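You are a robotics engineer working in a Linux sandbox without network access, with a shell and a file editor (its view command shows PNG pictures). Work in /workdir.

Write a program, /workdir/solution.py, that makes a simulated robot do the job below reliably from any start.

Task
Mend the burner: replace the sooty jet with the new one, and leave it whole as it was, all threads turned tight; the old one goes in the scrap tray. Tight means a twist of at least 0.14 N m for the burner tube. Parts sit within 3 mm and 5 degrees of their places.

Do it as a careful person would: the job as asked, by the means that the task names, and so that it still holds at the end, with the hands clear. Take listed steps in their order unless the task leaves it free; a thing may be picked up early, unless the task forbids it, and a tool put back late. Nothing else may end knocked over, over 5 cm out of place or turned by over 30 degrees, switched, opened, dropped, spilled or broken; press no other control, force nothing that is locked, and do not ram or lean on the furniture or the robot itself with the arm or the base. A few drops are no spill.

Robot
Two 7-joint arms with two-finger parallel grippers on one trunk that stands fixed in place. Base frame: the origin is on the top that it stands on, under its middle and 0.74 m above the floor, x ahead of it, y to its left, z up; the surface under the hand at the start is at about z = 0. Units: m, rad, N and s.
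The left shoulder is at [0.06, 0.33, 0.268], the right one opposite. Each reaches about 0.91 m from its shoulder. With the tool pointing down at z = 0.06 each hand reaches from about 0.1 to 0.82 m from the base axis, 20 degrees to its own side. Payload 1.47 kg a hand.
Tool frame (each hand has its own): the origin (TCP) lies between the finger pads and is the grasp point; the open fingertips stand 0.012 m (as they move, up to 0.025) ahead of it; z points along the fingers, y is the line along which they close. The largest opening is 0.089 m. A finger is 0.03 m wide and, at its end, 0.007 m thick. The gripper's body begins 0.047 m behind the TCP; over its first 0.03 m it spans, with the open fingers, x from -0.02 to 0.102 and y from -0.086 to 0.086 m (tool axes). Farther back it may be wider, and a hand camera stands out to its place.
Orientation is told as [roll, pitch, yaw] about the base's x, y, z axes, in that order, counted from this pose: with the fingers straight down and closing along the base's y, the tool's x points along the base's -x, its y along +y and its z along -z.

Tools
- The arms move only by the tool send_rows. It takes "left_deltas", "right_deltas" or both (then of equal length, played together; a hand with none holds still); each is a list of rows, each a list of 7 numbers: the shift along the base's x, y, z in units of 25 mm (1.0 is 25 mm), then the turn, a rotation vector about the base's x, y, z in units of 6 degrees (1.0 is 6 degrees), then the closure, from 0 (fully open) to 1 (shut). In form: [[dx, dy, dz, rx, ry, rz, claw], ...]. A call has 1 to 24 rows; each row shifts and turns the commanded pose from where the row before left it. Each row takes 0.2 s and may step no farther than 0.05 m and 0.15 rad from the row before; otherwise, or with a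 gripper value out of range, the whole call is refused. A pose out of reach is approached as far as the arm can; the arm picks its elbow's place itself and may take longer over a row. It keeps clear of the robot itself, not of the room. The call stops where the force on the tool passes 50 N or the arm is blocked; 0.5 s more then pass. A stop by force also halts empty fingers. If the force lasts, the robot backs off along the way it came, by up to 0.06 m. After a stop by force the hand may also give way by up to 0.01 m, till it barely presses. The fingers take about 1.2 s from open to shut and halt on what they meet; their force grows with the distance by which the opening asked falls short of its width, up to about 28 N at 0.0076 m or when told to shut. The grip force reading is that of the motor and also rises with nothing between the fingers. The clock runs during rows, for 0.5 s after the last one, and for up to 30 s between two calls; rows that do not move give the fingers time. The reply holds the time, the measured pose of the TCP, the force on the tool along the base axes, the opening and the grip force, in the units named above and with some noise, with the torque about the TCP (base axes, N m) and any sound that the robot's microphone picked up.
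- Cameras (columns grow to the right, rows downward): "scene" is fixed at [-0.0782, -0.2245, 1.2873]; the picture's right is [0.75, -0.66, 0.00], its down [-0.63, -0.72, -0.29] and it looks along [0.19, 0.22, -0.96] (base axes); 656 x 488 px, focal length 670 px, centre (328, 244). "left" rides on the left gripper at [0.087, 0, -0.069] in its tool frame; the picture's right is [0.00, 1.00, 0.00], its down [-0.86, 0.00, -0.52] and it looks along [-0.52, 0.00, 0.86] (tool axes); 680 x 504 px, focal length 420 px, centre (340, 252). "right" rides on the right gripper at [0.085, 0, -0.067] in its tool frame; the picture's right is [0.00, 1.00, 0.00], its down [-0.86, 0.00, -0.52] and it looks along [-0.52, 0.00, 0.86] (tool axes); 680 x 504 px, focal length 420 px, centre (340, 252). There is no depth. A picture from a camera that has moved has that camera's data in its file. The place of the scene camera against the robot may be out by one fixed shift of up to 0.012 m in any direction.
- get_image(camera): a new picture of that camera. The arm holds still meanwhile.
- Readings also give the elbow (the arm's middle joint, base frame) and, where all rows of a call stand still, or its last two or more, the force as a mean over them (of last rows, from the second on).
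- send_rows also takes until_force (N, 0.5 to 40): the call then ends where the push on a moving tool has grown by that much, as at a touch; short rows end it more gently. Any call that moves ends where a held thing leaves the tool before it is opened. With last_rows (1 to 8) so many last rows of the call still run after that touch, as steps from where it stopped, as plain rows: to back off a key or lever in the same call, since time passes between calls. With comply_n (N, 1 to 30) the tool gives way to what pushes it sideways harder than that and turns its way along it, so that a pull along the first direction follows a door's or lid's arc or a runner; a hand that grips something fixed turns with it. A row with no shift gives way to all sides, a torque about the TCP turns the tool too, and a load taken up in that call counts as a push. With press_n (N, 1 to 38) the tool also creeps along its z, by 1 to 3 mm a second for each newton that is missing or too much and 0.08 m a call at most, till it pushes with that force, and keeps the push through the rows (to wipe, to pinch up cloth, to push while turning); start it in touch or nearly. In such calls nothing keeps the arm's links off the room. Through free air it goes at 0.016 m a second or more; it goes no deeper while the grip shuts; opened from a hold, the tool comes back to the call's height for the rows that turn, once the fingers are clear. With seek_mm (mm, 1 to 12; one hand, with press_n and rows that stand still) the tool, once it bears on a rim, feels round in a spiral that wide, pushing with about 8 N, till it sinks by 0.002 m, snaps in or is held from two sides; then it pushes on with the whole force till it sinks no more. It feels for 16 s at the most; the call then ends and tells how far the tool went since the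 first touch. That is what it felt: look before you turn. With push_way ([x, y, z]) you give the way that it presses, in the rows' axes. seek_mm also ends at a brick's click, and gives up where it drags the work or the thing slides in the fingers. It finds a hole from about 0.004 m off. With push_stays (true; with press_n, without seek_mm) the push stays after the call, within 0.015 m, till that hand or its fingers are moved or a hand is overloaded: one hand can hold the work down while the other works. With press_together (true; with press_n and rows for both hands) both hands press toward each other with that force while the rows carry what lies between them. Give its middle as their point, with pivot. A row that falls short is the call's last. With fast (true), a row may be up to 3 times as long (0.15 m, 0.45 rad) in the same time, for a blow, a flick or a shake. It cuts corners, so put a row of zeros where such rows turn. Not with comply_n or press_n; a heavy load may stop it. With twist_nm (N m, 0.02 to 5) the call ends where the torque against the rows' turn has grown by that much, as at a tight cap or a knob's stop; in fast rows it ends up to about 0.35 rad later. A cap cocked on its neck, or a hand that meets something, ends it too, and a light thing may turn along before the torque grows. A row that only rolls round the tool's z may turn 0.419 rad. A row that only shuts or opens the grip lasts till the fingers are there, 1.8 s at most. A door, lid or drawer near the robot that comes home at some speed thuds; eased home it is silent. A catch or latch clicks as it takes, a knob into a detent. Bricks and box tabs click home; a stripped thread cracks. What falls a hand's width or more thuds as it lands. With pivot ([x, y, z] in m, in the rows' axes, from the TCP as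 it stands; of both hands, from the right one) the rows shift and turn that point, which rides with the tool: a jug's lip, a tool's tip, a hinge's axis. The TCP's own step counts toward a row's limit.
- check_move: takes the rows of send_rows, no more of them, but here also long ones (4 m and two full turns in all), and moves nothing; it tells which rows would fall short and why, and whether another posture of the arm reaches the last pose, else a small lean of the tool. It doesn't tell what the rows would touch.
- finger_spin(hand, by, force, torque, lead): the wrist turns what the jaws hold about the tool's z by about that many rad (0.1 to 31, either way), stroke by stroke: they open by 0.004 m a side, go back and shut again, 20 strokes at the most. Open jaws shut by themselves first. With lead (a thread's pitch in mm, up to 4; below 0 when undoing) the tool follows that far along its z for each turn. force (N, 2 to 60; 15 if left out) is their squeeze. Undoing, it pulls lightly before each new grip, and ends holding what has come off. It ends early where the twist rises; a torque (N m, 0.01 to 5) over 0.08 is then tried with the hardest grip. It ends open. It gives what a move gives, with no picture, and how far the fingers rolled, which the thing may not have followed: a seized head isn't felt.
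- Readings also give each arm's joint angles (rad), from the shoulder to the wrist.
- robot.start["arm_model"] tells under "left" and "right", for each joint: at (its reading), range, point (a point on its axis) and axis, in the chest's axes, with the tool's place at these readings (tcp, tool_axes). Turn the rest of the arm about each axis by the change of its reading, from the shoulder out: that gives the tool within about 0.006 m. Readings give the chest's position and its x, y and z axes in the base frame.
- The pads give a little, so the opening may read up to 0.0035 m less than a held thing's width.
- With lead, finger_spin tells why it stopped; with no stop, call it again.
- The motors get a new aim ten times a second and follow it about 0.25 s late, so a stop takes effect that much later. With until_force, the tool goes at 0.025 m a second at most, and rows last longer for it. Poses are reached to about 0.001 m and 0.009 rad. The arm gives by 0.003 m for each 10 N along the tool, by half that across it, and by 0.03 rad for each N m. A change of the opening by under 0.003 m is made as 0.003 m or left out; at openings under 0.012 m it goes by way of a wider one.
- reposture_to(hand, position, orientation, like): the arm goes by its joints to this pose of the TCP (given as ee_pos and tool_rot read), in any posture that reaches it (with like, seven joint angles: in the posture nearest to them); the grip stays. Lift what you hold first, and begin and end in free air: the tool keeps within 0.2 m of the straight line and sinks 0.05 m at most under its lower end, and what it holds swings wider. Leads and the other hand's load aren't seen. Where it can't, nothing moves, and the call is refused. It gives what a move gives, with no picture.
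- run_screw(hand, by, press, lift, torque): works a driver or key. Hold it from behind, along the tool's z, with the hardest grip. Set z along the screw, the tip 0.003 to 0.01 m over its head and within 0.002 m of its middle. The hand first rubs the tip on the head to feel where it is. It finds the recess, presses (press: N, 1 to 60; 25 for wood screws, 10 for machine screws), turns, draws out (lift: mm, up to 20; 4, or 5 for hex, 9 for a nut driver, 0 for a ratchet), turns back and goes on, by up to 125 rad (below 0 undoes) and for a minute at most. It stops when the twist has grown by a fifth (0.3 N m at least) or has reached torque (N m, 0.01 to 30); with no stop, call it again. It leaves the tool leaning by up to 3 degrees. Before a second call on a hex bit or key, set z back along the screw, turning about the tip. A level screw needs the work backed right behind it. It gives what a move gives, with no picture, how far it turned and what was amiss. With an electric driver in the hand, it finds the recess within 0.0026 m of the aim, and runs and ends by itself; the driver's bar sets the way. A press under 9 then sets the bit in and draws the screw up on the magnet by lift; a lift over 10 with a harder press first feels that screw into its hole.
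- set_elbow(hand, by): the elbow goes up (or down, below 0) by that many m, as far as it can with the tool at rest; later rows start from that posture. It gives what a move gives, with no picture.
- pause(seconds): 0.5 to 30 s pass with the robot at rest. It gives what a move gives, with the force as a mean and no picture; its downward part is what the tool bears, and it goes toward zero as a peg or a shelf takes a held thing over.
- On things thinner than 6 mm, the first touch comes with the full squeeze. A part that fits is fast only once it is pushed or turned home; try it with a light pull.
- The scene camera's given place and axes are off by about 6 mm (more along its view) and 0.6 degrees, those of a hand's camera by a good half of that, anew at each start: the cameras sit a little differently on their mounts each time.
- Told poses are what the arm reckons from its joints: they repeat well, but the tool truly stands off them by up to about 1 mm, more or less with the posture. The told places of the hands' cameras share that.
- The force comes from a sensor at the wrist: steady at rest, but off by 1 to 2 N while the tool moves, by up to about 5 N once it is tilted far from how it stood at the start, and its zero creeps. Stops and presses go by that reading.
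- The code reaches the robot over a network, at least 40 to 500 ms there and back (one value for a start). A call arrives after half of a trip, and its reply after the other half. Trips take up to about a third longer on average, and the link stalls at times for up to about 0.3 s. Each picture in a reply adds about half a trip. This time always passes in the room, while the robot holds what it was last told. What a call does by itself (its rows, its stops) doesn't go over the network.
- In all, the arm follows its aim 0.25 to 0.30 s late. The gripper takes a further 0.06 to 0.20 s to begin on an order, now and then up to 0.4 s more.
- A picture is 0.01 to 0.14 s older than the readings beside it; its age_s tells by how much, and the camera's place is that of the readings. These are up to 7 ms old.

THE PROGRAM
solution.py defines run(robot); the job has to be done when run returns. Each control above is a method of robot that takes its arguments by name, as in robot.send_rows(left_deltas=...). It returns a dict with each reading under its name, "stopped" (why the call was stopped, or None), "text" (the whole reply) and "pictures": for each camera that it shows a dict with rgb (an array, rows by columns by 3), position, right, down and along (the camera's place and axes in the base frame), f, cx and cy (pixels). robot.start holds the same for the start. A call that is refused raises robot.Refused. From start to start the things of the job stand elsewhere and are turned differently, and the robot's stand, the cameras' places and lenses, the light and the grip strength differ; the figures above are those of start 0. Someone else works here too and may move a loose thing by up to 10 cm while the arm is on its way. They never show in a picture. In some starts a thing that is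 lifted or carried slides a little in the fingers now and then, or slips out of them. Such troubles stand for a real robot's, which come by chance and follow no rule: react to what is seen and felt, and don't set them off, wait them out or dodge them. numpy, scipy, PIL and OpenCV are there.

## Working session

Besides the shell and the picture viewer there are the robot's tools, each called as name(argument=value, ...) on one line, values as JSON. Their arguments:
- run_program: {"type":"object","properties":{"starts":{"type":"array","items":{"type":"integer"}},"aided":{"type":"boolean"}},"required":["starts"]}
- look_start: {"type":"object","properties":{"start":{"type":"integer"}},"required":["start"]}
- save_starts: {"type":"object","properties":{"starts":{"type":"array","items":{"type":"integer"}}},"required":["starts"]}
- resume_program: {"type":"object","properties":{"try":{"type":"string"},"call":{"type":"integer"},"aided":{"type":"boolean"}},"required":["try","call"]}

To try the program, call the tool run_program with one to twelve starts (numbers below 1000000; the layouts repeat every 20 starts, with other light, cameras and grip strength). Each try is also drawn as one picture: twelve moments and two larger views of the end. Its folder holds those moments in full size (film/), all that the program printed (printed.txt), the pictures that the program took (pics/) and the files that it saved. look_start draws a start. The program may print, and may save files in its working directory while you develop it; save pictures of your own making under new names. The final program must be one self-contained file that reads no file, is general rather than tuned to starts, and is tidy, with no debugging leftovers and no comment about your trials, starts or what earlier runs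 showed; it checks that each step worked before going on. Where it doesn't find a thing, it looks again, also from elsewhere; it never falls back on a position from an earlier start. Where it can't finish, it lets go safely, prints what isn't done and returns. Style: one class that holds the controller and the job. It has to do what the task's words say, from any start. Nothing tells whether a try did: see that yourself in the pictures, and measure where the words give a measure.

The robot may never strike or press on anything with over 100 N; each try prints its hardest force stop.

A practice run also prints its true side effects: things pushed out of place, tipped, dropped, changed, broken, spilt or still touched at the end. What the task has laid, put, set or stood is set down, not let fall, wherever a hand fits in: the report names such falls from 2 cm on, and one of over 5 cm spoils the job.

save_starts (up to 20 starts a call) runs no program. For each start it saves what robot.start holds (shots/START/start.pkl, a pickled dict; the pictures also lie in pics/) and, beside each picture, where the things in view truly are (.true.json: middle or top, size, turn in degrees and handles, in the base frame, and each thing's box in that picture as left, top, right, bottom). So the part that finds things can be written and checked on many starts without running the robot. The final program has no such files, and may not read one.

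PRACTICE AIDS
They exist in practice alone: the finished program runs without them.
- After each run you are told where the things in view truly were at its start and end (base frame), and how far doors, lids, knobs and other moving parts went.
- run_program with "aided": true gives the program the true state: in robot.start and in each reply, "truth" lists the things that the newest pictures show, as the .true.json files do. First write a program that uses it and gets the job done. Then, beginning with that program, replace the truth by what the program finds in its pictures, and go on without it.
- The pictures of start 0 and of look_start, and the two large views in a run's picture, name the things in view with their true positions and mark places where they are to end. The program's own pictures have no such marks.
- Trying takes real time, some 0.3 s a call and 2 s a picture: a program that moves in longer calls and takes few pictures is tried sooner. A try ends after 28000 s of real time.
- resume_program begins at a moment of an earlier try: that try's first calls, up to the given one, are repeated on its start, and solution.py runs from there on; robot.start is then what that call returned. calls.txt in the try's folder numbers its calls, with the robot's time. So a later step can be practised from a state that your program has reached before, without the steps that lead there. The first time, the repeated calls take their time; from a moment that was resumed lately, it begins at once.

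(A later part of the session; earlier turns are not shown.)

```bash
cd /workdir; wc -l src/*; cat src/e_job.py | sed -n 1,420p
```

```text
  272 src/a_geom.py
  150 src/b_vis.py
  104 src/c_room.py
  169 src/d_find.py
 1050 src/e_job.py
 1745 total


# ---------------------------------------------------------------------------------------------
# The robot and its job

# Poses from which the right hand's camera looks over the table, above everything on it.
SURVEY = [(0.30, -0.22, 0.33, -30, 20), (0.30, 0.02, 0.33, -20, 20), (0.26, 0.25, 0.33, -40, 20),
          (0.18, 0.17, 0.33, -110, 20), (0.22, -0.06, 0.33, -110, 20), (0.52, -0.14, 0.33, 180, 15),
          (0.50, 0.03, 0.33, -170, 18), (0.46, 0.19, 0.33, -160, 20)]
PARKED = {"left": (0.25, 0.58, 0.33, -127, 0), "right": (0.33, -0.36, 0.33, 180, 0)}
PARKED_JOINTS = {"left": [-0.9, -0.5, 0.0, 2.25, 0.0, 1.45, 0.0], "right": [-0.1, -0.5, 0.0, 2.25, 0.0, 1.45, 0.0]}
YAWS = range(0, 360, 30)
LEAST_QUALITY = {"burner": 0.45, "tray": 0.38, "shield": 0.33, "tube": 0.36, "old jet": 0.36, "new jet": 0.36}
TRAY_FLOOR = 0.003
TIGHT_TORQUE = 0.25
TRIES = 12


class Setback(Exception):
    """A step went wrong and may be tried again, once the parts named have been found anew."""

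    def __init__(self, what, *parts):
        super().__init__(what)
        self.parts = parts


class BurnerRepair:
    """The right hand does the work and carries the camera; the left one holds the burner down."""

    def __init__(self, robot):
        self.robot, self.state = robot, robot.start
        self.aim, self.aim_axes = {}, {}
        self.opening = dict.fromkeys(SHOULDERS, FULL_OPENING)
        for hand in SHOULDERS:
            self.sync(hand)
        self.mount, self.grey = np.zeros(6), None
        self.heights = self.room = None
        self.parts = {}
        self.fitted = ["old jet", "tube", "shield"]
        self.held = self.holder = self.grip = self.unloaded = None
        self.vanes, self.screwed_on = None, THREAD_TURN
        self.kept_free = np.zeros((0, 3))
        self.setbacks, self.chance = 0, np.random.default_rng(0)

    # -- Moving ---------------------------------------------------------------------------------

    def sync(self, hand):
        """Take the measured pose of the hand as its commanded one."""
        self.aim[hand], self.aim_axes[hand] = self.measured(hand)

    def measured(self, hand):
        place = np.array(self.state[f"{hand}_ee_pos"])
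        axes = Rotation.from_euler("xyz", self.state[f"{hand}_tool_rot"]).as_matrix() @ POINTING_DOWN
        joints = np.degrees(self.state[f"{hand}_joint angles"])
        roll = (joints[4] + joints[6]) * (1 if hand == "left" else -1)
        about = neutral_yaw(hand, place) + roll
        yaw = about + wrap(bearing(axes[:, 1]) - 90 - about)
        return np.array([*place, yaw, np.degrees(np.arctan2(axes[2, 0], -axes[2, 2]))]), axes

    def row(self, hand, shift=(0, 0, 0), turn=(0, 0, 0)):
        return [*(np.array(shift) / 0.025).tolist(), *(np.array(turn) / 6).tolist(),
                float(1 - self.opening[hand] / FULL_OPENING)]

    def rows_along(self, hand, path):
        rows, place, axes = [], self.aim[hand][:3], self.aim_axes[hand]
        for pose in path:
            turn = Rotation.from_matrix(hand_axes(pose) @ axes.T).as_rotvec(degrees=True)
            rows.append(self.row(hand, pose[:3] - place, turn))
            place, axes = pose[:3], hand_axes(pose)
        return rows

    def send(self, hand, rows, **options):
        """Play the rows and tell whether they all ran. Losing the held part is a setback."""
        self.state = self.robot.send_rows(**{f"{hand}_deltas": rows}, **options)
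        if self.held and not self.grips(self.holder, self.held):
            self.sync(hand)
            lost, self.held = self.held, None
            self.parts[lost] = carried(self.aim[self.holder], self.grip)
            if lost in self.fitted:
                self.fitted.remove(lost)
            raise Setback(f"the {lost} slipped out of the fingers", lost)
        return not self.state["stopped"]

    def grips(self, hand, name):
        least, most = np.array(HANDLING[name]["widths"]) + JET_EXCESS * self.grip[3] / 90 * np.array([0.5, 1])
        return least < self.state[f"{hand}_opening"] < most and "left the tool" not in self.state["text"]

    def follow(self, hand, goals, step=0.04, **options):
        """Go straight from goal to goal, and tell whether the hand has arrived."""
        brisk = not options and not self.held and self.aim[hand][2] > 0.2 and min(goal[2] for goal in goals) > 0.2
        path = interpolate([self.aim[hand], *goals], step, 15 if brisk else 7.5)
        for first in range(0, len(path), 24):
            part = path[first:first + 24]
            ran = self.send(hand, self.rows_along(hand, part), **({"fast": True} if brisk else options))
            self.aim[hand], self.aim_axes[hand] = part[-1], hand_axes(part[-1])
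            gap = self.measured(hand)[0] - part[-1]
            if not ran or np.linalg.norm(gap[:3]) > 0.012 or np.abs(gap[3:]).max() > 6:
                self.sync(hand)
                return False
        return True

    def move(self, hand, *goals, step=0.04):
        """Go through free air from goal to goal, and make up for what the hand is off at the last."""
        if not self.follow(hand, goals, step):
            raise Setback(f"the {hand} hand did not get where it was sent")
        if np.linalg.norm((self.measured(hand)[0] - goals[-1])[:3]) > 0.0009:
            self.sync(hand)
            if goals[-1][2] < 0.22:
                self.follow(hand, goals[-1:])

    def feel(self, hand, goal, force=3.0, step=0.004):
        """Go gently toward the goal until something is touched; returns the distance left."""
        self.follow(hand, [goal], step, until_force=force)
        return np.linalg.norm((goal - self.aim[hand])[:3])

    def roll(self, angle, rate=22.0, **options):
        """Turn the right hand about its own axis, anticlockwise as seen from above."""
        count = int(np.ceil(abs(angle) / rate))
        turn = -self.aim_axes["right"][:, 2] * angle / count
        ran = self.send("right", [self.row("right", turn=turn)] * count, **options)
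        self.sync("right")
        return ran

    def press(self, force, seconds=1.0, **options):
        """Press straight down with the right hand, giving way sideways."""
        options = options or {"comply_n": 2}
        self.send("right", [self.row("right")] * round(seconds / 0.2), press_n=force, push_way=[0, 0, -1], **options)
        self.sync("right")

    def set_opening(self, hand, opening):
        self.opening[hand] = opening
        self.send(hand, [self.row(hand)])

    def release(self, hand, name):
        """Open the fingers just wide enough to clear the part."""
        self.held = None
        self.set_opening(hand, self.open_for(name))
        self.sync(hand)

    def open_for(self, name):
        return HANDLING[name]["opening"] + JET_EXCESS * self.grip[3] / 90

    # -- Keeping clear --------------------------------------------------------------------------

    def gap(self, points, ignore=()):
        """How near the points come to anything that stands on the table."""
        cells = np.clip(np.round((points - ROOM_CORNER) / CELL).astype(int), 0, np.array(self.room.shape) - 1)
        fixed = self.room[tuple(cells.T)] + np.maximum(points[:, 2] - CELL * self.room.shape[2], 0)
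        return min([fixed.min()] + [distance_to_part(points, name, pose) for name, pose in self.everything().items()
                                    if name not in ignore and name != self.held])

    def everything(self):
        return {**self.parts, **{name: seated(name, self.parts["burner"]) for name in self.fitted}}

    def clearance(self, path, opening, ignore=(), loaded=False, hand="right"):
        """How near a hand, and what it holds, comes to the table's things along the path."""
        shape = hand_points(opening)
        points = np.array([shape @ hand_axes(pose).T + pose[:3] for pose in path])
        over_table = points[:, shape[:, 2] < -0.02, 2].min()
        points = [points.reshape(-1, 3)]
        if loaded:
            points.append(np.vstack([piece for pose in path for piece in placed(self.held, carried(pose, self.grip))]))
            over_table = min(over_table, points[1][:, 2].min())
        wrists = np.vstack([wrist_middles(hand, pose) for pose in path])
        return min(over_table, self.gap(np.vstack(points), ignore), self.gap(wrists) - WRIST_RADIUS)

    def crossing(self, hand, opening, start, goal):
        """Both poses, raised as little as lets the hand go straight from the one to the other."""
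        loaded = self.holder == hand and self.held is not None
        opening = self.open_for(self.held) if loaded else max(opening, 0.028)

        def room(path):
            return np.inf if self.room is None else self.clearance(path, opening, (), loaded, hand)

        at_ends = min(max(room([raised(pose, up)]) for up in (0, 0.05, 0.1)) for pose in (start, goal))
        for height in np.arange(max(min(start[2], goal[2]), 0.05), 0.41, 0.01):
            ends = [raised(pose, max(height - pose[2], 0)) for pose in (start, goal)]
            if room([ends[0], *interpolate(ends, 0.012, 8)]) > np.clip(at_ends - 0.002, 0.006, 0.014):
                break
        return ends

    def route(self, hand, goal, opening):
        """A low way to the goal that is clear of everything, and on which the hand turns away from the robot."""
        start, crossing = self.aim[hand], functools.partial(self.crossing, hand, opening)
        if apart(start, goal) < 0.05 and abs(goal - start)[3:].max() < 20:
            return [*crossing(start, goal), goal]
        leaving, arriving = crossing(start, in_the_open(start)), crossing(in_the_open(goal), goal)
        return [*leaving, *crossing(leaving[1], arriving[0]), *arriving, goal]

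    def travel(self, hand, goal):
        self.move(hand, *self.route(hand, unwound(hand, goal), self.opening[hand]))

    def reaches(self, hand, opening, *goals):
        """Whether the hand can travel to the first of the goals and go straight on to the others."""
        corners = [self.aim[hand], *self.route(hand, goals[0], opening), *goals]
        paths = (interpolate(corners, 0.12 * scale, 40 * scale) for scale in (1, 2, 4))
        rows = self.rows_along(hand, next(path for path in paths if len(path) <= 24))
        rows = [[*row[:6], float(1 - opening / FULL_OPENING)] for row in rows]
        return "every row is in reach" in self.robot.check_move(**{f"{hand}_deltas": rows})["text"]

    def rank(self, hand, poses, openings, ignore=(), costs=0.0, least=0.002):
        """The numbers of the poses that are clear, also from above, the best first.

        After setbacks the ranking is shaken a little, so that other ways get their turn.
        """
        ranked = []
        for index, (opening, cost) in enumerate(np.broadcast(openings, costs + np.zeros(len(poses)))):
            pose = unwound(hand, poses[index])
            twist = abs(pose[3] - neutral_yaw(hand, pose))
            if twist < 168 and self.clearance([pose], opening, ignore, hand=hand) > least:
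                room = self.clearance([raised(pose, up) for up in (0, 0.02, 0.05, 0.1)], opening, ignore, hand=hand)
                cost += abs(pose[3] - self.aim[hand][3]) + 4 * max(twist - 130, 0)
                cost += 20000 * max(0.015 - room, 0) + 10000 * (crowding(pose) + stretch(hand, pose))
                cost += 40 * self.setbacks * self.chance.random()
                if room > least:
                    ranked.append((cost, index))
        return [index for _, index in sorted(ranked)]

    def choose(self, hand, poses, openings, hover=0.0, ignore=(), costs=0.0, least=0.002):
        """The best of the poses that is clear and in reach."""
        for index in self.rank(hand, poses, openings, ignore, costs, least)[:40]:
            pose = unwound(hand, poses[index])
            if self.reaches(hand, np.broadcast_to(openings, len(poses))[index], raised(pose, hover), pose):
                return pose
        return None

    def free_spots(self, radius, count, avoided=()):
        """Bare places near the burner, away from the avoided points, with room for a thing of this radius."""
        ground = GROUND[::2, ::2].reshape(-1, 3)
        taken = [GROUND[self.heights > 0], *avoided] + [
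            np.vstack([*placed(name, pose), pose[:3]]) for name, pose in self.everything().items() if name != self.held]
        room = cKDTree(np.vstack(taken)[:, :2]).query(ground[:, :2])[0] - radius
        ground, room = ground[room > 0.012, :2], room[room > 0.012]
        right, left, pole, burner = (np.linalg.norm(ground - place[:2], axis=1) for place in (
            SHOULDERS["right"], SHOULDERS["left"], np.zeros(2), self.parts["burner"]))
        cost = burner + 4 * np.maximum([0.03 - room, 0.27 - right, right - 0.6, 0.27 - left, 0.17 - pole], 0).sum(0)
        spots = []
        for spot in ground[np.argsort(cost)]:
            if len(spots) < count and all(apart(spot, other) > 0.028 for other in spots):
                spots.append(np.append(spot, 0.0))
        return spots

    # -- Looking --------------------------------------------------------------------------------

    def look(self):
        """A picture from the right hand, its fingers masked."""
        pose, axes = self.measured("right")
        view = make_view(self.robot.get_image(camera="right")["pictures"]["right"], self.mount, (pose[:3], axes))
        view["load"] = placed(self.held, carried(pose, self.grip)) if self.held and self.holder == "right" else []
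        fingers = finger_pieces(self.state["right_opening"], margin=0.0005 if self.held else 0.002)
        return blocked(view, [piece @ axes.T + pose[:3] for piece in fingers])

    def unhidden(self, views, name, place):
        """The views without what hides the named part: the held one and those nearer the camera."""
        others = [(other, pose) for other, pose in self.everything().items()
                  if other not in (*self.own(name), self.held, "tray") and apart(pose, place) > RADIUS[other]]
        return [blocked(view, view["load"] + [
            piece for other, pose in others for piece in placed(other, pose)
            if np.linalg.norm(pose[:3] - view["place"]) < np.linalg.norm(place[:3] - view["place"])]) for view in views]

    def look_over_table(self):
        poses = [unwound("right", pose) for pose in SURVEY]
        if abs(poses[-1][3] - self.aim["right"][3]) < abs(poses[0][3] - self.aim["right"][3]):
            poses.reverse()
        views = []
        for pose in poses:
            if not self.held or self.clearance([pose], FULL_OPENING, loaded=True) > 0.01:
                self.travel("right", pose)
                views.append(self.look())
        return views

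    def look_at(self, name, place, count=2):
        """Close pictures of a place, from different sides."""
        views, yaws = [], []
        near = 0.15 if "jet" in name else 0.22
        for _ in range(count):
            poses, costs = [], []
            for yaw, tilt, distance in itertools.product(YAWS, (10, 30), (near, near + 0.07, near + 0.15)):
                pose = aiming(place, distance, yaw, tilt)
                camera = pose[:3] + hand_axes(pose) @ CAMERA
                sight = place[:3] + np.linspace(0.25, 1, 20)[:, None] * (camera - place[:3])
                if (all(abs(wrap(yaw - other)) > 80 for other in yaws) and self.gap(sight, self.own(name)) > 0.004
                        and self.clearance([pose], 0.028, loaded=bool(self.held)) > 0.015):
                    poses.append(pose)
                    costs.append(1500 * distance + 3 * tilt)
            pose = self.choose("right", poses, FULL_OPENING, costs=costs, least=0.012)
            if pose is not None:
                self.travel("right", pose)
                views.append(self.look())
                yaws.append(pose[3])
        return views

    def own(self, name):
        return ("burner", *self.fitted) if name == "burner" or name in self.fitted else (name,)

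    def confirm(self, name, views, span=0.008):
        """Check that a part still is about where it was, and note its exact pose."""
        name = self.own(name)[0]
        pose = self.parts[name]
        views = self.unhidden(views, name, pose)
        if name == "burner":
            pose, quality = match_burner(views, pose, self.fitted[-1] if self.fitted else None, span)
        else:
            turns = (-10, 0, 10) if name == "tray" or lies(pose) else (0,)
            pose, quality = match(views, name, [pose + [0, 0, 0, turn, 0] for turn in turns], span)
        self.note("confirm", name, pose, quality, views)
        if quality < LEAST_QUALITY[name] * (0.7 if self.aim["right"][4] < -30 else 1):
            raise Setback(f"the {name} is not where it was", name)
        if name == "shield" and pose[4] == 90:
            pose[3] = vane_bearing(views, pose)
        self.parts[name] = pose

    def check_grip(self, view):
        """See how the held part sits in the fingers now."""
        pose = self.measured("right")[0]
        axes = hand_axes(pose)
        slides = np.array([[x, 0, z] for x in np.arange(-0.010, 0.0101, 0.001) for z in np.arange(-0.003, 0.0161, 0.001)])
        pieces = placed(self.held, carried(pose, self.grip))
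        _, unmoved = best_shift([view], pieces, slides[np.linalg.norm(slides, axis=1) < 0.0015] @ axes.T)
        shift, share = best_shift([view], pieces, slides @ axes.T)
        start = self.grip + ([shift @ axes[:, 0], shift @ axes[:, 2], 0, 0] if share > 1.15 * unmoved else 0)
        grip, quality = fit([view], lambda values: placed(self.held, carried(pose, values)), start, [5e-4, 5e-4, 1, 0])
        self.note("grip", self.held, carried(pose, grip), quality, [view], before=carried(pose, self.grip))
        if quality > 0.25:
            self.grip = grip

    def height_in_seat(self, name, views):
        """How far above its seat in the burner the pictures show a part; infinite if it is not there."""
        pose = seated(name, self.parts["burner"])
        views = self.unhidden(views, "burner", pose)
        shift, _ = best_shift(views, placed(name, pose), np.arange(-0.003, 0.012, 0.0005)[:, None] * UP)
        found, quality = fit(views, lambda values: placed(name, values), pose + [*shift, 0, 0],
                             [0.0005, 0.0005, 0.002, 0, 0], (3, 2))
        self.note("seat", name, found, quality, views)
        return found[2] - pose[2] if quality > LEAST_QUALITY[name] else np.inf

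    def find(self, name):
        """Search for a part that is not where it was thought to be."""
        if name in self.fitted:
            self.fitted.remove(name)
            self.parts[name] = seated(name, self.parts["burner"])
        last = self.parts.pop(name, None) if name in SEAT else self.parts[name]
        on_top = len(self.fitted) == PARTS_BENEATH.get(name)
        if on_top and last is not None and apart(last, self.parts["burner"]) < 0.06 and self.find_on_burner(name):
            return
        for _ in range(3):
            if any(self.recognise(name, rough) for rough in self.likely_poses(name, self.look_over_table())):
                return
        if on_top and self.find_on_burner(name):
            return
        if name not in SEAT:
            self.parts[name] = last
        raise Setback(f"the {name} was not found", name)

    def find_on_burner(self, name):
        """Whether a part has fallen into its seat, or has come to rest on the burner."""
        self.parts[name] = raised(seated(name, self.parts["burner"]), 0.01)
        views = self.look_at(name, self.parts[name])
        del self.parts[name]
        burner, quality = match_burner(views, self.parts["burner"], name, 0.01)
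        if quality > LEAST_QUALITY["burner"]:
            self.parts["burner"] = burner
        if self.height_in_seat(name, views) < (0.0025 if name == "shield" else 0.009):
            self.fitted.append(name)
            return True
        pose, quality = match(views, name, askew_poses(name, self.parts["burner"]), 0.005)
        self.note("askew", name, pose, quality, views)
        if quality > LEAST_QUALITY[name] + 0.1:
            self.parts[name] = foot_down(views, name, pose) if lies(pose) else pose
        return name in self.parts

    def recognise(self, name, rough):
        """Whether a close look shows the part near the rough pose; if so, its pose is noted."""
        self.parts[name] = rough
        views = self.unhidden(self.look_at(name, rough), name, rough)
        if name == "burner":
            pose, quality = match_burner(views, rough, self.fitted[-1] if self.fitted else None, 0.01)
        else:
            floor = TRAY_FLOOR if name != "tray" and self.in_tray(rough) else 0.0
            pose, quality = match_at_rest(views, self.grey, name, rough, floor, 0.008)
        self.note("find", name, pose, quality, views)
        if quality > LEAST_QUALITY[name]:
            self.parts[name] = foot_down(views, name, pose) if name in SEAT else pose
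        elif name in SEAT:
            del self.parts[name]
        return quality > LEAST_QUALITY[name]

    def in_tray(self, pose):
        return "tray" in self.parts and np.abs((pose - self.parts["tray"])[:3] @ part_axes(self.parts["tray"])).max() < 0.038

    def coloured_places(self, name, views, height):
        radius = min(1.5 * RADIUS[name], 0.042)
        if name == "new jet":
            brass = [1.2 * (piece - pose[:3]) + pose[:3] for other, pose in self.everything().items()
                     if other in ("burner", "tube") for piece in placed(other, pose)]
            views = [blocked(view, brass) for view in views]
        score = blob_map(views, [colour_mask(view, self.grey, name) for view in views], height, radius)
        if self.heights is not None:
            score *= self.heights < 0.06
        self.note("peaks", name, [(p, score[tuple(np.round((p - ROOM_CORNER)[:2] / CELL).astype(int))]) for p in peaks(score, 4, 0.1)])
        return peaks(score, 3, max(0.15, 0.7 * score.max()))

    def likely_poses(self, name, views):
        """Rough poses at which the part may be, the best first."""
        if name == "new jet":
            return [rest_poses(name, place)[0] for place in self.coloured_places(name, views, 0.006)]
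        if name == "burner":
            found = [match_burner(views, standing(name, place), self.fitted[-1] if self.fitted else None, 0.03)
                     for place in self.coloured_places(name, views, 0.04)]
        else:
            if name == "tray":
                starts = [(place, 0.0, 0.012) for place in self.coloured_places(name, views, 0.01)]
            else:
                starts = [(place, 0.0, HALF_LENGTH[name]) for place in self.new_things(views)]
                starts.append((self.parts["tray"], TRAY_FLOOR, 0.032))
            found = [match(self.unhidden(views, name, place), name, rest_poses(name, place, floor), span)
                     for place, floor, span in starts]
        self.note("likely", name, found)
        return [pose for pose, _ in sorted(found, key=lambda entry: -entry[1])[:3]]
```

```bash
cd /workdir; sed -n 420,760p src/e_job.py
```

```text
    def new_things(self, views):
        """Places where something unknown stands on what was bare table."""
        new = (carve_heights(views, self.grey) > 0) & ~ndimage.binary_dilation(self.heights > 0)
        new &= ~footprints(self.everything())
        labels, count = ndimage.label(ndimage.binary_dilation(new, iterations=2))
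        islands = [GROUND[new & (labels == label)] for label in range(1, count + 1)]
        return [island.mean(0) for island in sorted(islands, key=len, reverse=True)[:6]]

    # -- Handling -------------------------------------------------------------------------------

    def choose_grasp(self, name, ways, hand, least, ignore=()):
        """The hand's pose in the best of the ways to grip a part (see grasp_pose), if any is possible."""
        part = self.everything()[name]
        return self.choose(hand, [grasp_pose(name, part, *way) for way in ways],
                           [opening_for(name, part, way[0]) for way in ways], HANDLING[name]["depth"] + 0.022,
                           self.own(name) + ignore, [2 * index * lies(part) + 3 * abs(way[1]) for index, way in enumerate(ways)],
                           least)

    def pick(self, name, ways, hand="right", least=0.002):
        """Grip a part in the best of the ways; False if none of them is possible."""
        part, hover = self.everything()[name], HANDLING[name]["depth"] + 0.022
        grasp = self.choose_grasp(name, ways, hand, least)
        if grasp is None:
            return False
        self.opening[hand] = opening_for(name, part, grasp[3])
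        self.travel(hand, raised(grasp, hover))
        if hand == "right":
            self.confirm(name, [self.look()])
            now = self.everything()[name]
            turn = wrap(now[3] - part[3]) if lies(part) else 0.0
            offset = Rotation.from_euler("z", turn, degrees=True).apply(grasp[:3] - part[:3])
            grasp = np.array([*(now[:3] + offset), grasp[3] + turn, grasp[4]])
            part = now
        self.close_on(name, part, grasp, hand)
        return True

    def close_on(self, name, part, grasp, hand="right"):
        """Go down round a part and shut the fingers on it."""
        self.move(hand, raised(grasp, HANDLING[name]["depth"] + 0.008))
        left = self.feel(hand, grasp, step=0.005)
        if left > 0.003:
            raise Setback(f"the fingers met something on the way down to the {name}", self.own(name)[0])
        if left > 0:
            self.move(hand, raised(self.aim[hand], 0.001))
        self.unloaded = self.state[f"{hand}_wrist_force"][2]
        self.set_opening(hand, 0.0)
        self.grip = grip_of(name, self.measured(hand)[0], part)
        if not self.grips(hand, name):
            self.release(hand, name)
            raise Setback(f"the fingers missed the {name}", self.own(name)[0])
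        self.held, self.holder = name, hand

    def set_down(self, placements):
        """Set the held part down in the best of the (spot, yaw, tilt) ways, and let go of it."""
        name, hand = self.held, self.holder
        poses = [self.resting(*placement) for placement in placements]
        goal = self.choose(hand, poses, self.open_for(name), 0.025, costs=8.0 * np.arange(len(poses)))
        if goal is None:
            raise Setback(f"there is no room to set the {name} down")
        self.travel(hand, raised(goal, 0.025))
        if self.feel(hand, raised(goal, -0.006), force=2.5, step=0.003) == 0:
            raise Setback(f"the {name} did not meet the table")
        self.parts[name] = settled(name, carried(self.aim[hand], self.grip))
        self.release(hand, name)
        self.move(hand, raised(self.aim[hand], HANDLING[name]["depth"] + 0.022))
        if hand == "right":
            self.confirm(name, [self.look()], span=0.014)

    def resting(self, spot, yaw, tilt):
        """The hand's pose in which the held part, or else a fingertip, just touches the table at the spot."""
        pose = holding(self.grip, spot, yaw, tilt)
        tips = np.vstack(finger_pieces(2 * RADIUS[self.held])) @ hand_axes(pose).T + pose[:3]
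        return raised(pose, -np.vstack([*placed(self.held, carried(pose, self.grip)), tips])[:, 2].min())

    def take_to_stand(self, name):
        """Grip a part such that the right hand can hold it upright, first laying it anew if need be."""
        for _ in range(4):
            if not self.held:
                self.pick(name, self.ways_to_stand(name))
            if self.held and self.holder == "right" and 38 < self.grip[2] < 110:
                return
            self.lay_anew(name)
        raise Setback(f"the {name} cannot be taken", name)

    def ways_to_stand(self, name):
        """The ways to grip a loose part such that it can be held upright."""
        heading, pitch = self.parts[name][3:]
        return [(yaw, 0) for yaw in YAWS] if pitch > 45 else [(heading, tilt) for tilt in (45, 55) if pitch > -45]

    def ways_to_lift(self, name):
        """The ways to grip a loose part if it need not be stood up, the best first."""
        part = self.parts[name]
        if lies(part):
            tilts = (0, -15, 15, 30, 45, -30)
            along = [(part[3] + turn, tilt, shift) for shift in (0, 0.01, -0.01) for tilt in tilts for turn in (0, 180)]
            return along + [(part[3] + turn, tilt) for tilt in tilts for turn in (90, -90) if "jet" in name]
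        return [(yaw, tilt) for tilt in (0, 15, -15) for yaw in YAWS]

    def lay_anew(self, name):
        """Lay a part where, and pointing as, the slanted right hand can take it."""
        pitch = self.parts[name][4]
        ways = self.ways_to_lift(name) if pitch > -45 else [(yaw, -30) for yaw in YAWS]
        if not self.held and not self.pick(name, ways, least=-0.006):
            self.park("right")
            if not self.pick(name, ways, "left", least=-0.006):
                if "jet" in name:
                    self.keep_way_free(name)
                    for other in ("shield", "tube"):
                        self.clear_away(other)
                raise Setback(f"neither hand gets at the {name}")
        hand = self.holder
        if hand == "left":
            self.park("left")
        self.set_down([self.place_to_lay(min(wrap(self.grip[2] - 90 * (pitch > 45), 180), 55))])
        if hand == "left":
            self.park("left")
            self.confirm(name, self.look_at(name, self.parts[name], 1), span=0.014)

    def place_to_lay(self, tilt):
        """A (spot, yaw, tilt) at which to lay the held part for the slanted right hand, or else for the upright one."""
        name, hand = self.held, self.holder
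        placements = [(spot, yaw, tilt) for spot in self.free_spots(HALF_LENGTH[name] + 0.008, 90) for yaw in YAWS]
        poses = [unwound(hand, self.resting(*placement)) for placement in placements]
        parts = [settled(name, carried(pose, self.grip)) for pose in poses]
        for slant, least in ((45, 0.005), (0, 0.014)):
            grasps = [unwound("right", grasp_pose(name, part, part[3], slant * lies(part))) for part in parts]
            costs = [0.3 * index + 3 * max(abs(grasp[3] - neutral_yaw("right", grasp)) - 80, 0)
                     for index, grasp in enumerate(grasps)]
            for index in self.rank("right", grasps, HANDLING[name]["opening"], costs=costs, least=least)[:120]:
                if (self.choose(hand, [poses[index]], self.open_for(name), 0.025, least=0.007) is not None
                        and self.reaches("right", HANDLING[name]["opening"], grasps[index])):
                    return placements[index]
        raise Setback(f"there is no room to lay the {name} anew")

    def stand_aside(self):
        """Stand the held part on a free spot near the burner, turning it as little as may be."""
        yaws = self.aim["right"][3] + np.array([0, 25, -25, 50, -50, 90, -90, 135, -135, 180])
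        spots = self.free_spots(RADIUS[self.held], 16, [self.kept_free])
        self.set_down([(spot, yaw, self.grip[2] - 90) for spot in spots for yaw in yaws])

    def clear_away(self, name):
        """See to it that a part that has come off the burner is out of the way."""
        if not self.held and distance_to_part(self.kept_free, name, self.parts[name]) < 0.003:
            self.take_to_stand(name)
        if self.held:
            self.stand_aside()

    def let_go(self):
        """Lower the held part until it rests on something, and open the hand."""
        hand, name = self.holder, self.held
        lowest = np.vstack(placed(name, carried(self.aim[hand], self.grip)))[:, 2].min()
        self.feel(hand, raised(self.aim[hand], -lowest - 0.002))
        if name not in self.fitted:
            self.parts[name] = carried(self.aim[hand], self.grip)
        self.release(hand, name)
        self.move(hand, raised(self.aim[hand], HANDLING[name]["depth"] + 0.022))

    def withdraw_left(self):
        """Open the left hand, back it off along its fingers and park it."""
        if self.held and self.holder == "left":
            self.let_go()
        if self.aim["left"][4] < -35:
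            self.set_opening("left", FULL_OPENING)
            self.sync("left")
            back = max(0.15 - self.aim["left"][2], 0) / -self.aim_axes["left"][2, 2]
            self.move("left", self.aim["left"] - [*(back * self.aim_axes["left"][:, 2]), 0, 0])
        if apart(self.aim["left"], PARKED["left"]) > 0.02:
            self.park("left")

    def take_from_above(self, name):
        """Grip a standing shield or tube with an upright hand, standing it up first if it has fallen."""
        while not self.held or abs(self.grip[2] - 90) > 15:
            if self.held:
                self.stand_aside()
            self.take_to_stand(name)

    def line_up(self, yaws, hover):
        """Hold the part upright over its seat in the burner; returns the hand's pose at the seat."""
        name = self.held

        def seat(yaw):
            return holding(self.grip, seated(name, self.parts["burner"]), yaw, self.grip[2] - 90)

        goal = self.choose("right", [seat(yaw) for yaw in yaws], HANDLING[name]["opening"], hover,
                           self.own("burner"), least=-0.005)
        if goal is None:
            raise Setback(f"the {name} cannot be brought over the burner")
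        self.travel("right", raised(goal, hover))
        view, before = self.look(), self.parts["burner"]
        self.check_grip(view)
        view["load"] = placed(name, carried(self.aim["right"], self.grip))
        self.confirm("burner", [view])
        ahead = (self.parts["burner"] - before)[:3] @ toward(goal[3])
        if abs(goal[4]) > 20 and abs(ahead) < 0.004:  # a camera that looks nearly level tells distance poorly
            self.parts["burner"][:3] -= ahead * toward(goal[3])
        self.move("right", raised(seat(goal[3]), hover))
        return seat(goal[3])

    def regroup(self):
        """Bring the right hand to an easy pose beside the burner, from which other ways are open."""
        place = self.parts["burner"][:3] + [-0.03, -0.1, 0.24]
        self.travel("right", np.array([*place, neutral_yaw("right", place), 0]))

    def park(self, hand):
        self.travel(hand, np.array(PARKED[hand], float))

    def straighten(self, hand):
        """Bring an arm whose wrist has turned over back to its usual posture, high above the table."""
        joints, start = np.degrees(self.state[f"{hand}_joint angles"]), self.aim[hand]
        if joints[5] > 0 and abs(joints[4]) < 50:
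            return
        place = (in_the_open(start)[:2] + PARKED[hand][:2]) / 2
        yaw = start[3] + neutral_yaw(hand, place) - neutral_yaw(hand, start)
        self.follow(hand, self.route(hand, np.array([*place, 0.35, yaw, start[4]]), self.opening[hand]))
        if self.aim[hand][2] > 0.27:
            self.state = self.robot.reposture_to(hand=hand, position=PARKED[hand][:3], like=PARKED_JOINTS[hand],
                                                 orientation=[0, 0, float(np.radians(wrap(PARKED[hand][3])))])
            self.sync(hand)

    # -- The steps of the job -------------------------------------------------------------------

    def survey(self):
        """Find the burner, true up the camera, map the table, and find the tray and the new jet."""
        self.room = self.heights = None
        self.opening["right"] = FULL_OPENING
        for hand in SHOULDERS:
            self.move(hand, raised(self.aim[hand], max(0.34 - self.aim[hand][2], 0)))
        self.park("left")
        views = self.look_over_table()
        self.grey, mount = table_colour(views), mount_from_fingertips(views)
        for view in views:
            correct_view(view, mount)
        found = [calibrate(views, place, mount) for place in self.coloured_places("burner", views, 0.04)]
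        burner, mount, quality = max(found, key=lambda entry: entry[2], default=(None, None, 0))
        self.note("survey", "burner", burner, quality, views)
        if quality < LEAST_QUALITY["burner"]:
            raise Setback("the burner was not found")
        self.parts = {"burner": burner}
        self.map_table(views, mount)
        close = self.look_at("burner", raised(burner, 0.05))
        views += close
        self.parts["burner"], mount, quality = calibrate(views, burner, mount)
        self.note("calibrated", "burner", self.parts["burner"], quality, views)
        if quality < LEAST_QUALITY["burner"]:
            raise Setback("the burner has moved")
        self.map_table(views, mount)
        self.vanes = vane_bearing(close, seated("shield", self.parts["burner"]))
        for name in ("tray", "new jet"):
            poses = self.likely_poses(name, views)
            if not poses:
                raise Setback(f"the {name} was not found")
            self.parts[name] = poses[0]
        self.map_table(views, mount)

    def map_table(self, views, mount):
        """Work out how far each point over the table is from anything but the parts of the job."""
        self.mount = mount
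        for view in views:
            correct_view(view, mount)
        self.heights = carve_heights(views, self.grey)
        erase_parts(self.heights, self.parts)
        add_robot_stand(self.heights)
        solid = self.heights[..., None] > CELL * np.arange(LEVELS + 12)
        solid[:, np.flatnonzero((self.heights == 0).any(0))[-1]:] = False
        self.room = np.where(solid, CELL / 2 - ndimage.distance_transform_edt(solid, CELL),
                             ndimage.distance_transform_edt(~solid, CELL) - CELL / 2)

    def keep_free(self, pose, opening):
        """Note that a hand will have to be low at this pose later on, so that nothing is left there."""
        points = hand_points(opening) @ hand_axes(pose).T + pose[:3]
        self.kept_free = np.vstack([self.kept_free, points[points[:, 2] < 0.115]])

    def keep_way_free(self, jet):
        """Keep room for the best way to take a loose jet."""
        for hand, ways, least in (("right", self.ways_to_stand(jet), 0.002), ("right", self.ways_to_lift(jet), -0.006),
                                  ("left", self.ways_to_lift(jet), -0.006)):
            grasp = self.choose_grasp(jet, ways, hand, least, ("shield", "tube"))
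            if grasp is not None:
                self.keep_free(grasp, opening_for(jet, self.parts[jet], grasp[3]))
                return

    def look_at_new_jet(self):
        """See how the new jet lies, and keep room for all that the hands will have to do low over the table."""
        if not self.recognise("new jet", self.parts["new jet"]):
            self.find("new jet")
        burner = self.parts["burner"]
        self.kept_free = np.vstack(placed("burner", burner))
        self.keep_way_free("new jet")
        inserting = [holding([-0.009, 0.022], seated("new jet", burner), yaw, -45) for yaw in (95, 115, 135)]
        self.keep_free(max(inserting, key=lambda pose: self.clearance([pose], 0.028, self.own("burner"))), 0.028)
        self.keep_free(np.array([*self.parts["tray"][:2], 0.04, 90, 0]), 0.028)
        self.keep_free(self.holding_down(85), FULL_OPENING)

    def holding_down(self, side, short=0.0):
        """The left hand's pose round the burner's body, coming from that side, or this far short of it."""
        middle = self.parts["burner"][:3] + 0.008 * toward(side) + 0.002 * UP
        return unwound("left", holding([0.015, 0.017 + short], middle, side + 180, -42))

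    def take_off_shield(self):
        if "shield" in self.fitted:
            if not self.pick("shield", [(yaw, 0) for yaw in YAWS]):
                raise Setback("the hand does not get at the shield")
            self.fitted.remove("shield")
        self.clear_away("shield")

    def roll_range(self):
        """The least and greatest yaw between which the hand can turn over the tube."""
        grasp = grasp_pose("tube", seated("tube", self.parts["burner"]), 0, 0)
        yaws = neutral_yaw("right", grasp) + np.arange(-132, 133, 12)
        clear = [self.clearance([grasp + [0, 0, 0, yaw, 0]], HANDLING["tube"]["opening"], self.own("burner")) > 0.004
                 for yaw in yaws]
        labels, count = ndimage.label(clear)
        if not count:
            raise Setback("the hand does not get at the tube")
        return yaws[labels == np.bincount(labels)[1:].argmax() + 1][[0, -1]]

    def regrip_tube(self, yaw):
        """Take a new grip on the tube in the burner, at the start of a stroke."""
        self.release("right", "tube")
        self.roll(yaw - self.aim["right"][3])
        self.confirm("burner", [self.look()], span=0.004)
        self.move("right", grasp_pose("tube", seated("tube", self.parts["burner"]), yaw, 0))
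        self.unloaded = self.state["right_wrist_force"][2]
        self.set_opening("right", 0.0)
        self.held = "tube"

    def loosen(self, yaw):
        """Turn the tube anticlockwise to this yaw; where it is stiff, press hard enough to keep the burner still."""
        for _ in range(12):
            if self.aim["right"][3] > yaw - 3 or self.roll(yaw - self.aim["right"][3], press_n=10, comply_n=2, twist_nm=0.3):
                return
            self.roll(min(yaw + 5 - self.aim["right"][3], 25), rate=5, press_n=20, comply_n=2)

    def lifts_free(self):
        """Whether the tube comes up alone, by what the wrist bears more than with an empty hand."""
        start = self.aim["right"]
        for height in (0.006, 0.016):
            self.follow("right", [raised(start, height)], step=0.003)
            self.state = self.robot.pause(seconds=0.5)
            self.note("weight", None, None, self.unloaded - self.state["right_wrist_force"][2])
```

```bash
cd /workdir; sed -n 760,1060p src/e_job.py
```

```text
            self.note("weight", None, None, self.unloaded - self.state["right_wrist_force"][2])
            if self.unloaded - self.state["right_wrist_force"][2] > 5.5:
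                self.follow("right", [start], step=0.002)
                return False
        return True

    def take_off_tube(self):
        if "tube" in self.fitted:
            low, high = self.roll_range()
            if self.held:
                self.regrip_tube(low)
            elif not self.pick("tube", [(low, 0)]):
                raise Setback("the hand does not get at the tube")
            for _ in range(int(2 * THREAD_TURN / (high - low + 1)) + 2):
                self.press(10)
                before = self.aim["right"][3]
                self.loosen(high)
                self.screwed_on -= self.aim["right"][3] - before
                self.press(1)
                if self.screwed_on < -30 and self.lifts_free():
                    break
                self.regrip_tube(low)
            else:
                raise Setback("the tube does not come off")
            self.grip = grip_of("tube", self.aim["right"], raised(seated("tube", self.parts["burner"]), 0.020))
            self.fitted.remove("tube")
        self.clear_away("tube")

    def get_over_old_jet(self):
        """Bring the right hand over the jet; returns the side from which the left one is to come, and the grip."""
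        name = "old jet"

        def cost(side):
            room = self.clearance([self.holding_down(side)], FULL_OPENING, self.own(name), hand="left")
            return abs(side - 85) + 5000 * max(0.012 - room, 0) + 20 * self.setbacks * self.chance.random()

        for side in sorted(range(55, 126, 10), key=cost):
            grasps = [grasp_pose(name, seated(name, self.parts["burner"]), side + turn, -12) for turn in (0, 15, 30)]
            grasp = self.choose("right", grasps, HANDLING[name]["opening"], 0.08, self.own(name), least=-0.005)
            if grasp is not None:
                self.travel("right", raised(grasp, 0.08))
                if self.reaches("left", FULL_OPENING, self.holding_down(side, 0.16), self.holding_down(side)):
                    return side, grasp
        raise Setback("the hands do not get at the old jet")

    def pull_old_jet(self):
        """Draw the jet out of its socket while the left hand holds the burner down."""
        name = "old jet"
        self.opening.update(right=HANDLING[name]["opening"], left=FULL_OPENING)
        side, grasp = self.get_over_old_jet()
        self.travel("left", self.holding_down(side, 0.16))
        self.move("left", self.holding_down(side, 0.07))
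        self.confirm("burner", [self.look()])
        self.move("left", self.holding_down(side, 0.045))
        if self.feel("left", self.holding_down(side), force=4, step=0.005) > 0.004:
            raise Setback("the left hand met something on its way to the burner", "burner")
        self.set_opening("left", 0.0)
        if not 0.070 < self.state["left_opening"] < 0.083:
            raise Setback("the left hand missed the burner", "burner")
        self.move("right", raised(grasp, 0.04))
        self.confirm("burner", [self.look()], span=0.005)
        jet = seated(name, self.parts["burner"])
        self.close_on(name, jet, grasp_pose(name, jet, *grasp[3:]))
        self.move("right", raised(self.aim["right"], 0.03), step=0.004)
        self.fitted.remove(name)
        self.withdraw_left()
        self.confirm("burner", [self.look()])

    def scrap_old_jet(self):
        name = "old jet"
        if name in self.fitted:
            if self.held:
                self.release("right", name)
            self.pull_old_jet()
        elif not self.held:
            if self.in_tray(self.parts[name]):
                return
            if not self.pick(name, self.ways_to_lift(name)):
                self.lay_anew(name)
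                raise Setback("the old jet had to be laid anew")

        tray = self.parts["tray"]
        poses = [raised(self.resting(tray, yaw, tilt), TRAY_FLOOR) for tilt in (0, -12, 15, -24, 30, 45) for yaw in YAWS]
        goal = self.choose("right", poses, self.open_for(name), 0.04, ("tray",), [3 * abs(pose[4]) for pose in poses])
        if goal is None:
            raise Setback("the hand does not get at the tray")
        self.travel("right", raised(goal, 0.04))
        self.confirm("tray", [self.look()], span=0.012)
        goal[:2] += (self.parts["tray"] - tray)[:2]
        self.move("right", raised(goal, 0.02))
        self.feel("right", raised(goal, -0.005), force=2.5, step=0.003)
        self.release("right", name)
        self.move("right", raised(self.aim["right"], 0.06))
        self.parts[name], quality = match_at_rest([self.look()], self.grey, name, self.parts["tray"], TRAY_FLOOR, 0.03)
        self.note("in tray", name, self.parts[name], quality)
        if quality < LEAST_QUALITY[name] or not self.in_tray(self.parts[name]):
            raise Setback("the old jet is not seen in the tray", name)

    def start_new_jet(self):
        """Stand the new jet in the mouth of the socket, so deep under the rim that it stays there."""
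        name, rim = "new jet", 0.0106
        self.take_to_stand(name)
        for offset in (0, 0.0012, -0.0012, 0.0026, -0.0026):
            seat = self.line_up(range(0, 360, 15), hover=0.026)
            seat[:3] += offset * toward(seat[3])
            self.move("right", raised(seat, 0.015))
            self.feel("right", seat, step=0.002)
            rim = max(rim, min(self.aim["right"][2] - seat[2], 0.012))
            self.note("touch", None, None, 1000 * (self.aim["right"][2] - seat[2]))
            self.press(10, 1.4)
            self.press(1)
            self.note("depth", None, None, 1000 * (self.aim["right"][2] - seat[2]))
            if self.aim["right"][2] - seat[2] < rim - 0.0036:
                break
            self.move("right", raised(self.aim["right"], 0.016), step=0.004)
        else:
            raise Setback("the new jet did not find its socket")
        self.release("right", name)
        self.move("right", raised(self.aim["right"], 0.04))
        del self.parts[name]
        self.fitted.append(name)

    def fit_new_jet(self):
        """Press the jet home, with the pads across the way in which the arm gives, so that it stays straight."""
        name = "new jet"
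        if name not in self.fitted:
            self.start_new_jet()
        hover, opening = 0.045, HANDLING[name]["opening"]
        jet, turns = seated(name, self.parts["burner"]), np.arange(-165, 166, 15)
        grasp = self.choose("right", [grasp_pose(name, jet, neutral_yaw("right", jet) + turn, 0) for turn in turns],
                            opening, hover, self.own(name), costs=12.0 * abs(abs(turns) - 90))
        if grasp is None:
            raise Setback("the hand does not get at the new jet")
        self.opening["right"] = opening
        self.travel("right", raised(grasp, hover))
        height = self.seen_height(name)
        if height > 0.011:
            height = self.felt_height(name)
            self.set_opening("right", opening)
        jet = raised(seated(name, self.parts["burner"]), height)
        self.close_on(name, jet, grasp_pose(name, jet, grasp[3], 0))
        for force in (13, 17, 22, 28):
            self.press(force, 1.6)
            if "snap" in self.state["text"]:
                break
        self.press(1)
        self.release("right", name)
        self.move("right", raised(grasp, hover))
        self.confirm("burner", [self.look()])
        if self.felt_height(name) > 0.002:
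            raise Setback("the new jet is not home")

    def felt_height(self, name):
        """How far above its seat a jet stands, by a touch of the shut fingers on its top."""
        top = SEAT[name] + HALF_LENGTH[name] + fingertip_reach(0)
        touch = np.array([*self.parts["burner"][:2], top, *self.aim["right"][3:]])
        self.set_opening("right", 0.0)
        self.move("right", raised(touch, 0.016))
        self.feel("right", raised(touch, -0.005), force=2.5, step=0.002)
        height = self.aim["right"][2] - top
        self.note("felt", None, None, height * 1000)
        self.move("right", raised(touch, 0.025))
        if not -0.003 < height < 0.011:
            raise Setback(f"the {name} does not stand in its socket", name)
        return height

    def seen_height(self, name):
        """How far above its seat a picture from where the hand is shows a part."""
        view = self.look()
        self.confirm("burner", [view])
        return self.height_in_seat(name, [view])

    def screw_on_tube(self):
        low, high = self.roll_range()
        if "tube" not in self.fitted:
            self.take_from_above("tube")
            seat = self.line_up(np.arange(high, low, -45), hover=0.050)
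            self.move("right", raised(seat, 0.03))
            self.feel("right", seat, step=0.003)
            self.press(10)
            if self.aim["right"][2] - seat[2] > 0.008:
                self.press(10, seek_mm=4)
            del self.parts["tube"]
            self.fitted.append("tube")
            self.screwed_on = 0.0
        elif not self.held and not self.pick("tube", [(high, 0)]):
            raise Setback("the hand does not get at the tube")
        self.press(10)
        for _ in range(int(3 * THREAD_TURN / (high - low + 1)) + 24):
            before, easy = self.aim["right"][3], THREAD_TURN - 110 - self.screwed_on
            if before - low < 5:
                self.press(1, 0.6)
                self.regrip_tube(high)
                self.press(10)
                continue
            angle, rate = (easy, 18) if easy > 20 else (110, 5)
            free = self.roll(-min(angle, before - low), rate, press_n=10, comply_n=2, twist_nm=0.08)
            tight = not free and self.tighten(low - 25)
            self.screwed_on = min(self.screwed_on + before - self.aim["right"][3], THREAD_TURN)
            if tight:
                break
        self.press(1)
        self.release("right", "tube")
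        self.move("right", raised(self.aim["right"], 0.05))
        if not tight or self.seen_height("tube") > 0.0028 or self.screwed_on < THREAD_TURN - 400:
            self.take_off_tube()
            raise Setback("the tube did not go home on its thread")

    def tighten(self, limit):
        """Turn on in small steps while reading the twist; tells whether the tube is tight."""
        torques = [0.0]
        while len(torques) < 14 and self.aim["right"][3] > limit:
            self.roll(-3, press_n=10, comply_n=2)
            torques.append(self.state["right_ft_torque"][2])
            if torques[-1] >= TIGHT_TORQUE and torques[-2] >= 0.15:
                self.note("torques", torques)
                return True
        self.note("torques", torques)
        return len(torques) == 14 and min(torques[-4:]) >= 0.18

    def put_shield_back(self):
        name = "shield"
        if name in self.fitted:
            return
        self.take_from_above(name)
        yaw = self.aim["right"][3] + wrap(self.vanes - self.parts[name][3], 120)
        seat = self.line_up([yaw, yaw + 120, yaw - 120], hover=0.105)
        self.move("right", raised(seat, 0.098))
        self.feel("right", raised(seat, -0.004), step=0.005)
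        self.press(4)
        if self.aim["right"][2] - seat[2] > 0.003:
            self.press(8, seek_mm=5)
        self.press(1)
        self.release("right", name)
        self.move("right", raised(self.aim["right"], 0.07))
        del self.parts[name]
        self.fitted.append(name)
        if self.seen_height(name) > 0.0025:
            raise Setback("the shield is not home", name)

    # -- The job --------------------------------------------------------------------------------

    def attempt(self, step):
        """Do a step; after a setback, find again what is missing and take the step up where it stands."""
        missing = []
        for self.setbacks in range(TRIES):
            try:
                if self.setbacks:
                    self.withdraw_left()
                if self.parts and self.held not in self.fitted:
                    for hand in SHOULDERS:
                        self.straighten(hand)
                    if self.setbacks and not missing:
                        self.regroup()
                while missing:
                    self.find(missing[-1])
                    missing.pop()
                step()
                return True
            except (Setback, self.robot.Refused) as setback:
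                print(f"Setback: {setback}.")
                missing += [name for name in getattr(setback, "parts", ()) if name not in missing]
        return False

    def leave(self):
        """Put down what is still held, and take both hands away."""
        moves = [self.withdraw_left,
                 lambda: self.held and self.held not in self.fitted and self.stand_aside(),
                 lambda: self.held and self.let_go(),
                 lambda: self.move("right", raised(self.aim["right"], 0.33 - self.aim["right"][2]))]
        for move in moves:
            with contextlib.suppress(Setback, self.robot.Refused):
                move()

    def run(self):
        steps = [("look over the table", self.survey),
                 ("see how the new jet lies", self.look_at_new_jet),
                 ("take the wind shield off", self.take_off_shield),
                 ("unscrew the burner tube", self.take_off_tube),
                 ("put the sooty jet in the scrap tray", self.scrap_old_jet),
                 ("fit the new jet", self.fit_new_jet),
                 ("screw the burner tube on tight", self.screw_on_tube),
                 ("put the wind shield back", self.put_shield_back)]
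        while steps and self.attempt(steps[0][1]):
            steps.pop(0)
        self.leave()
        print("Not done: " + "; ".join(what for what, _ in steps) + "." if steps else "The burner is mended.")


def run(robot):
    BurnerRepair(robot).run()
```

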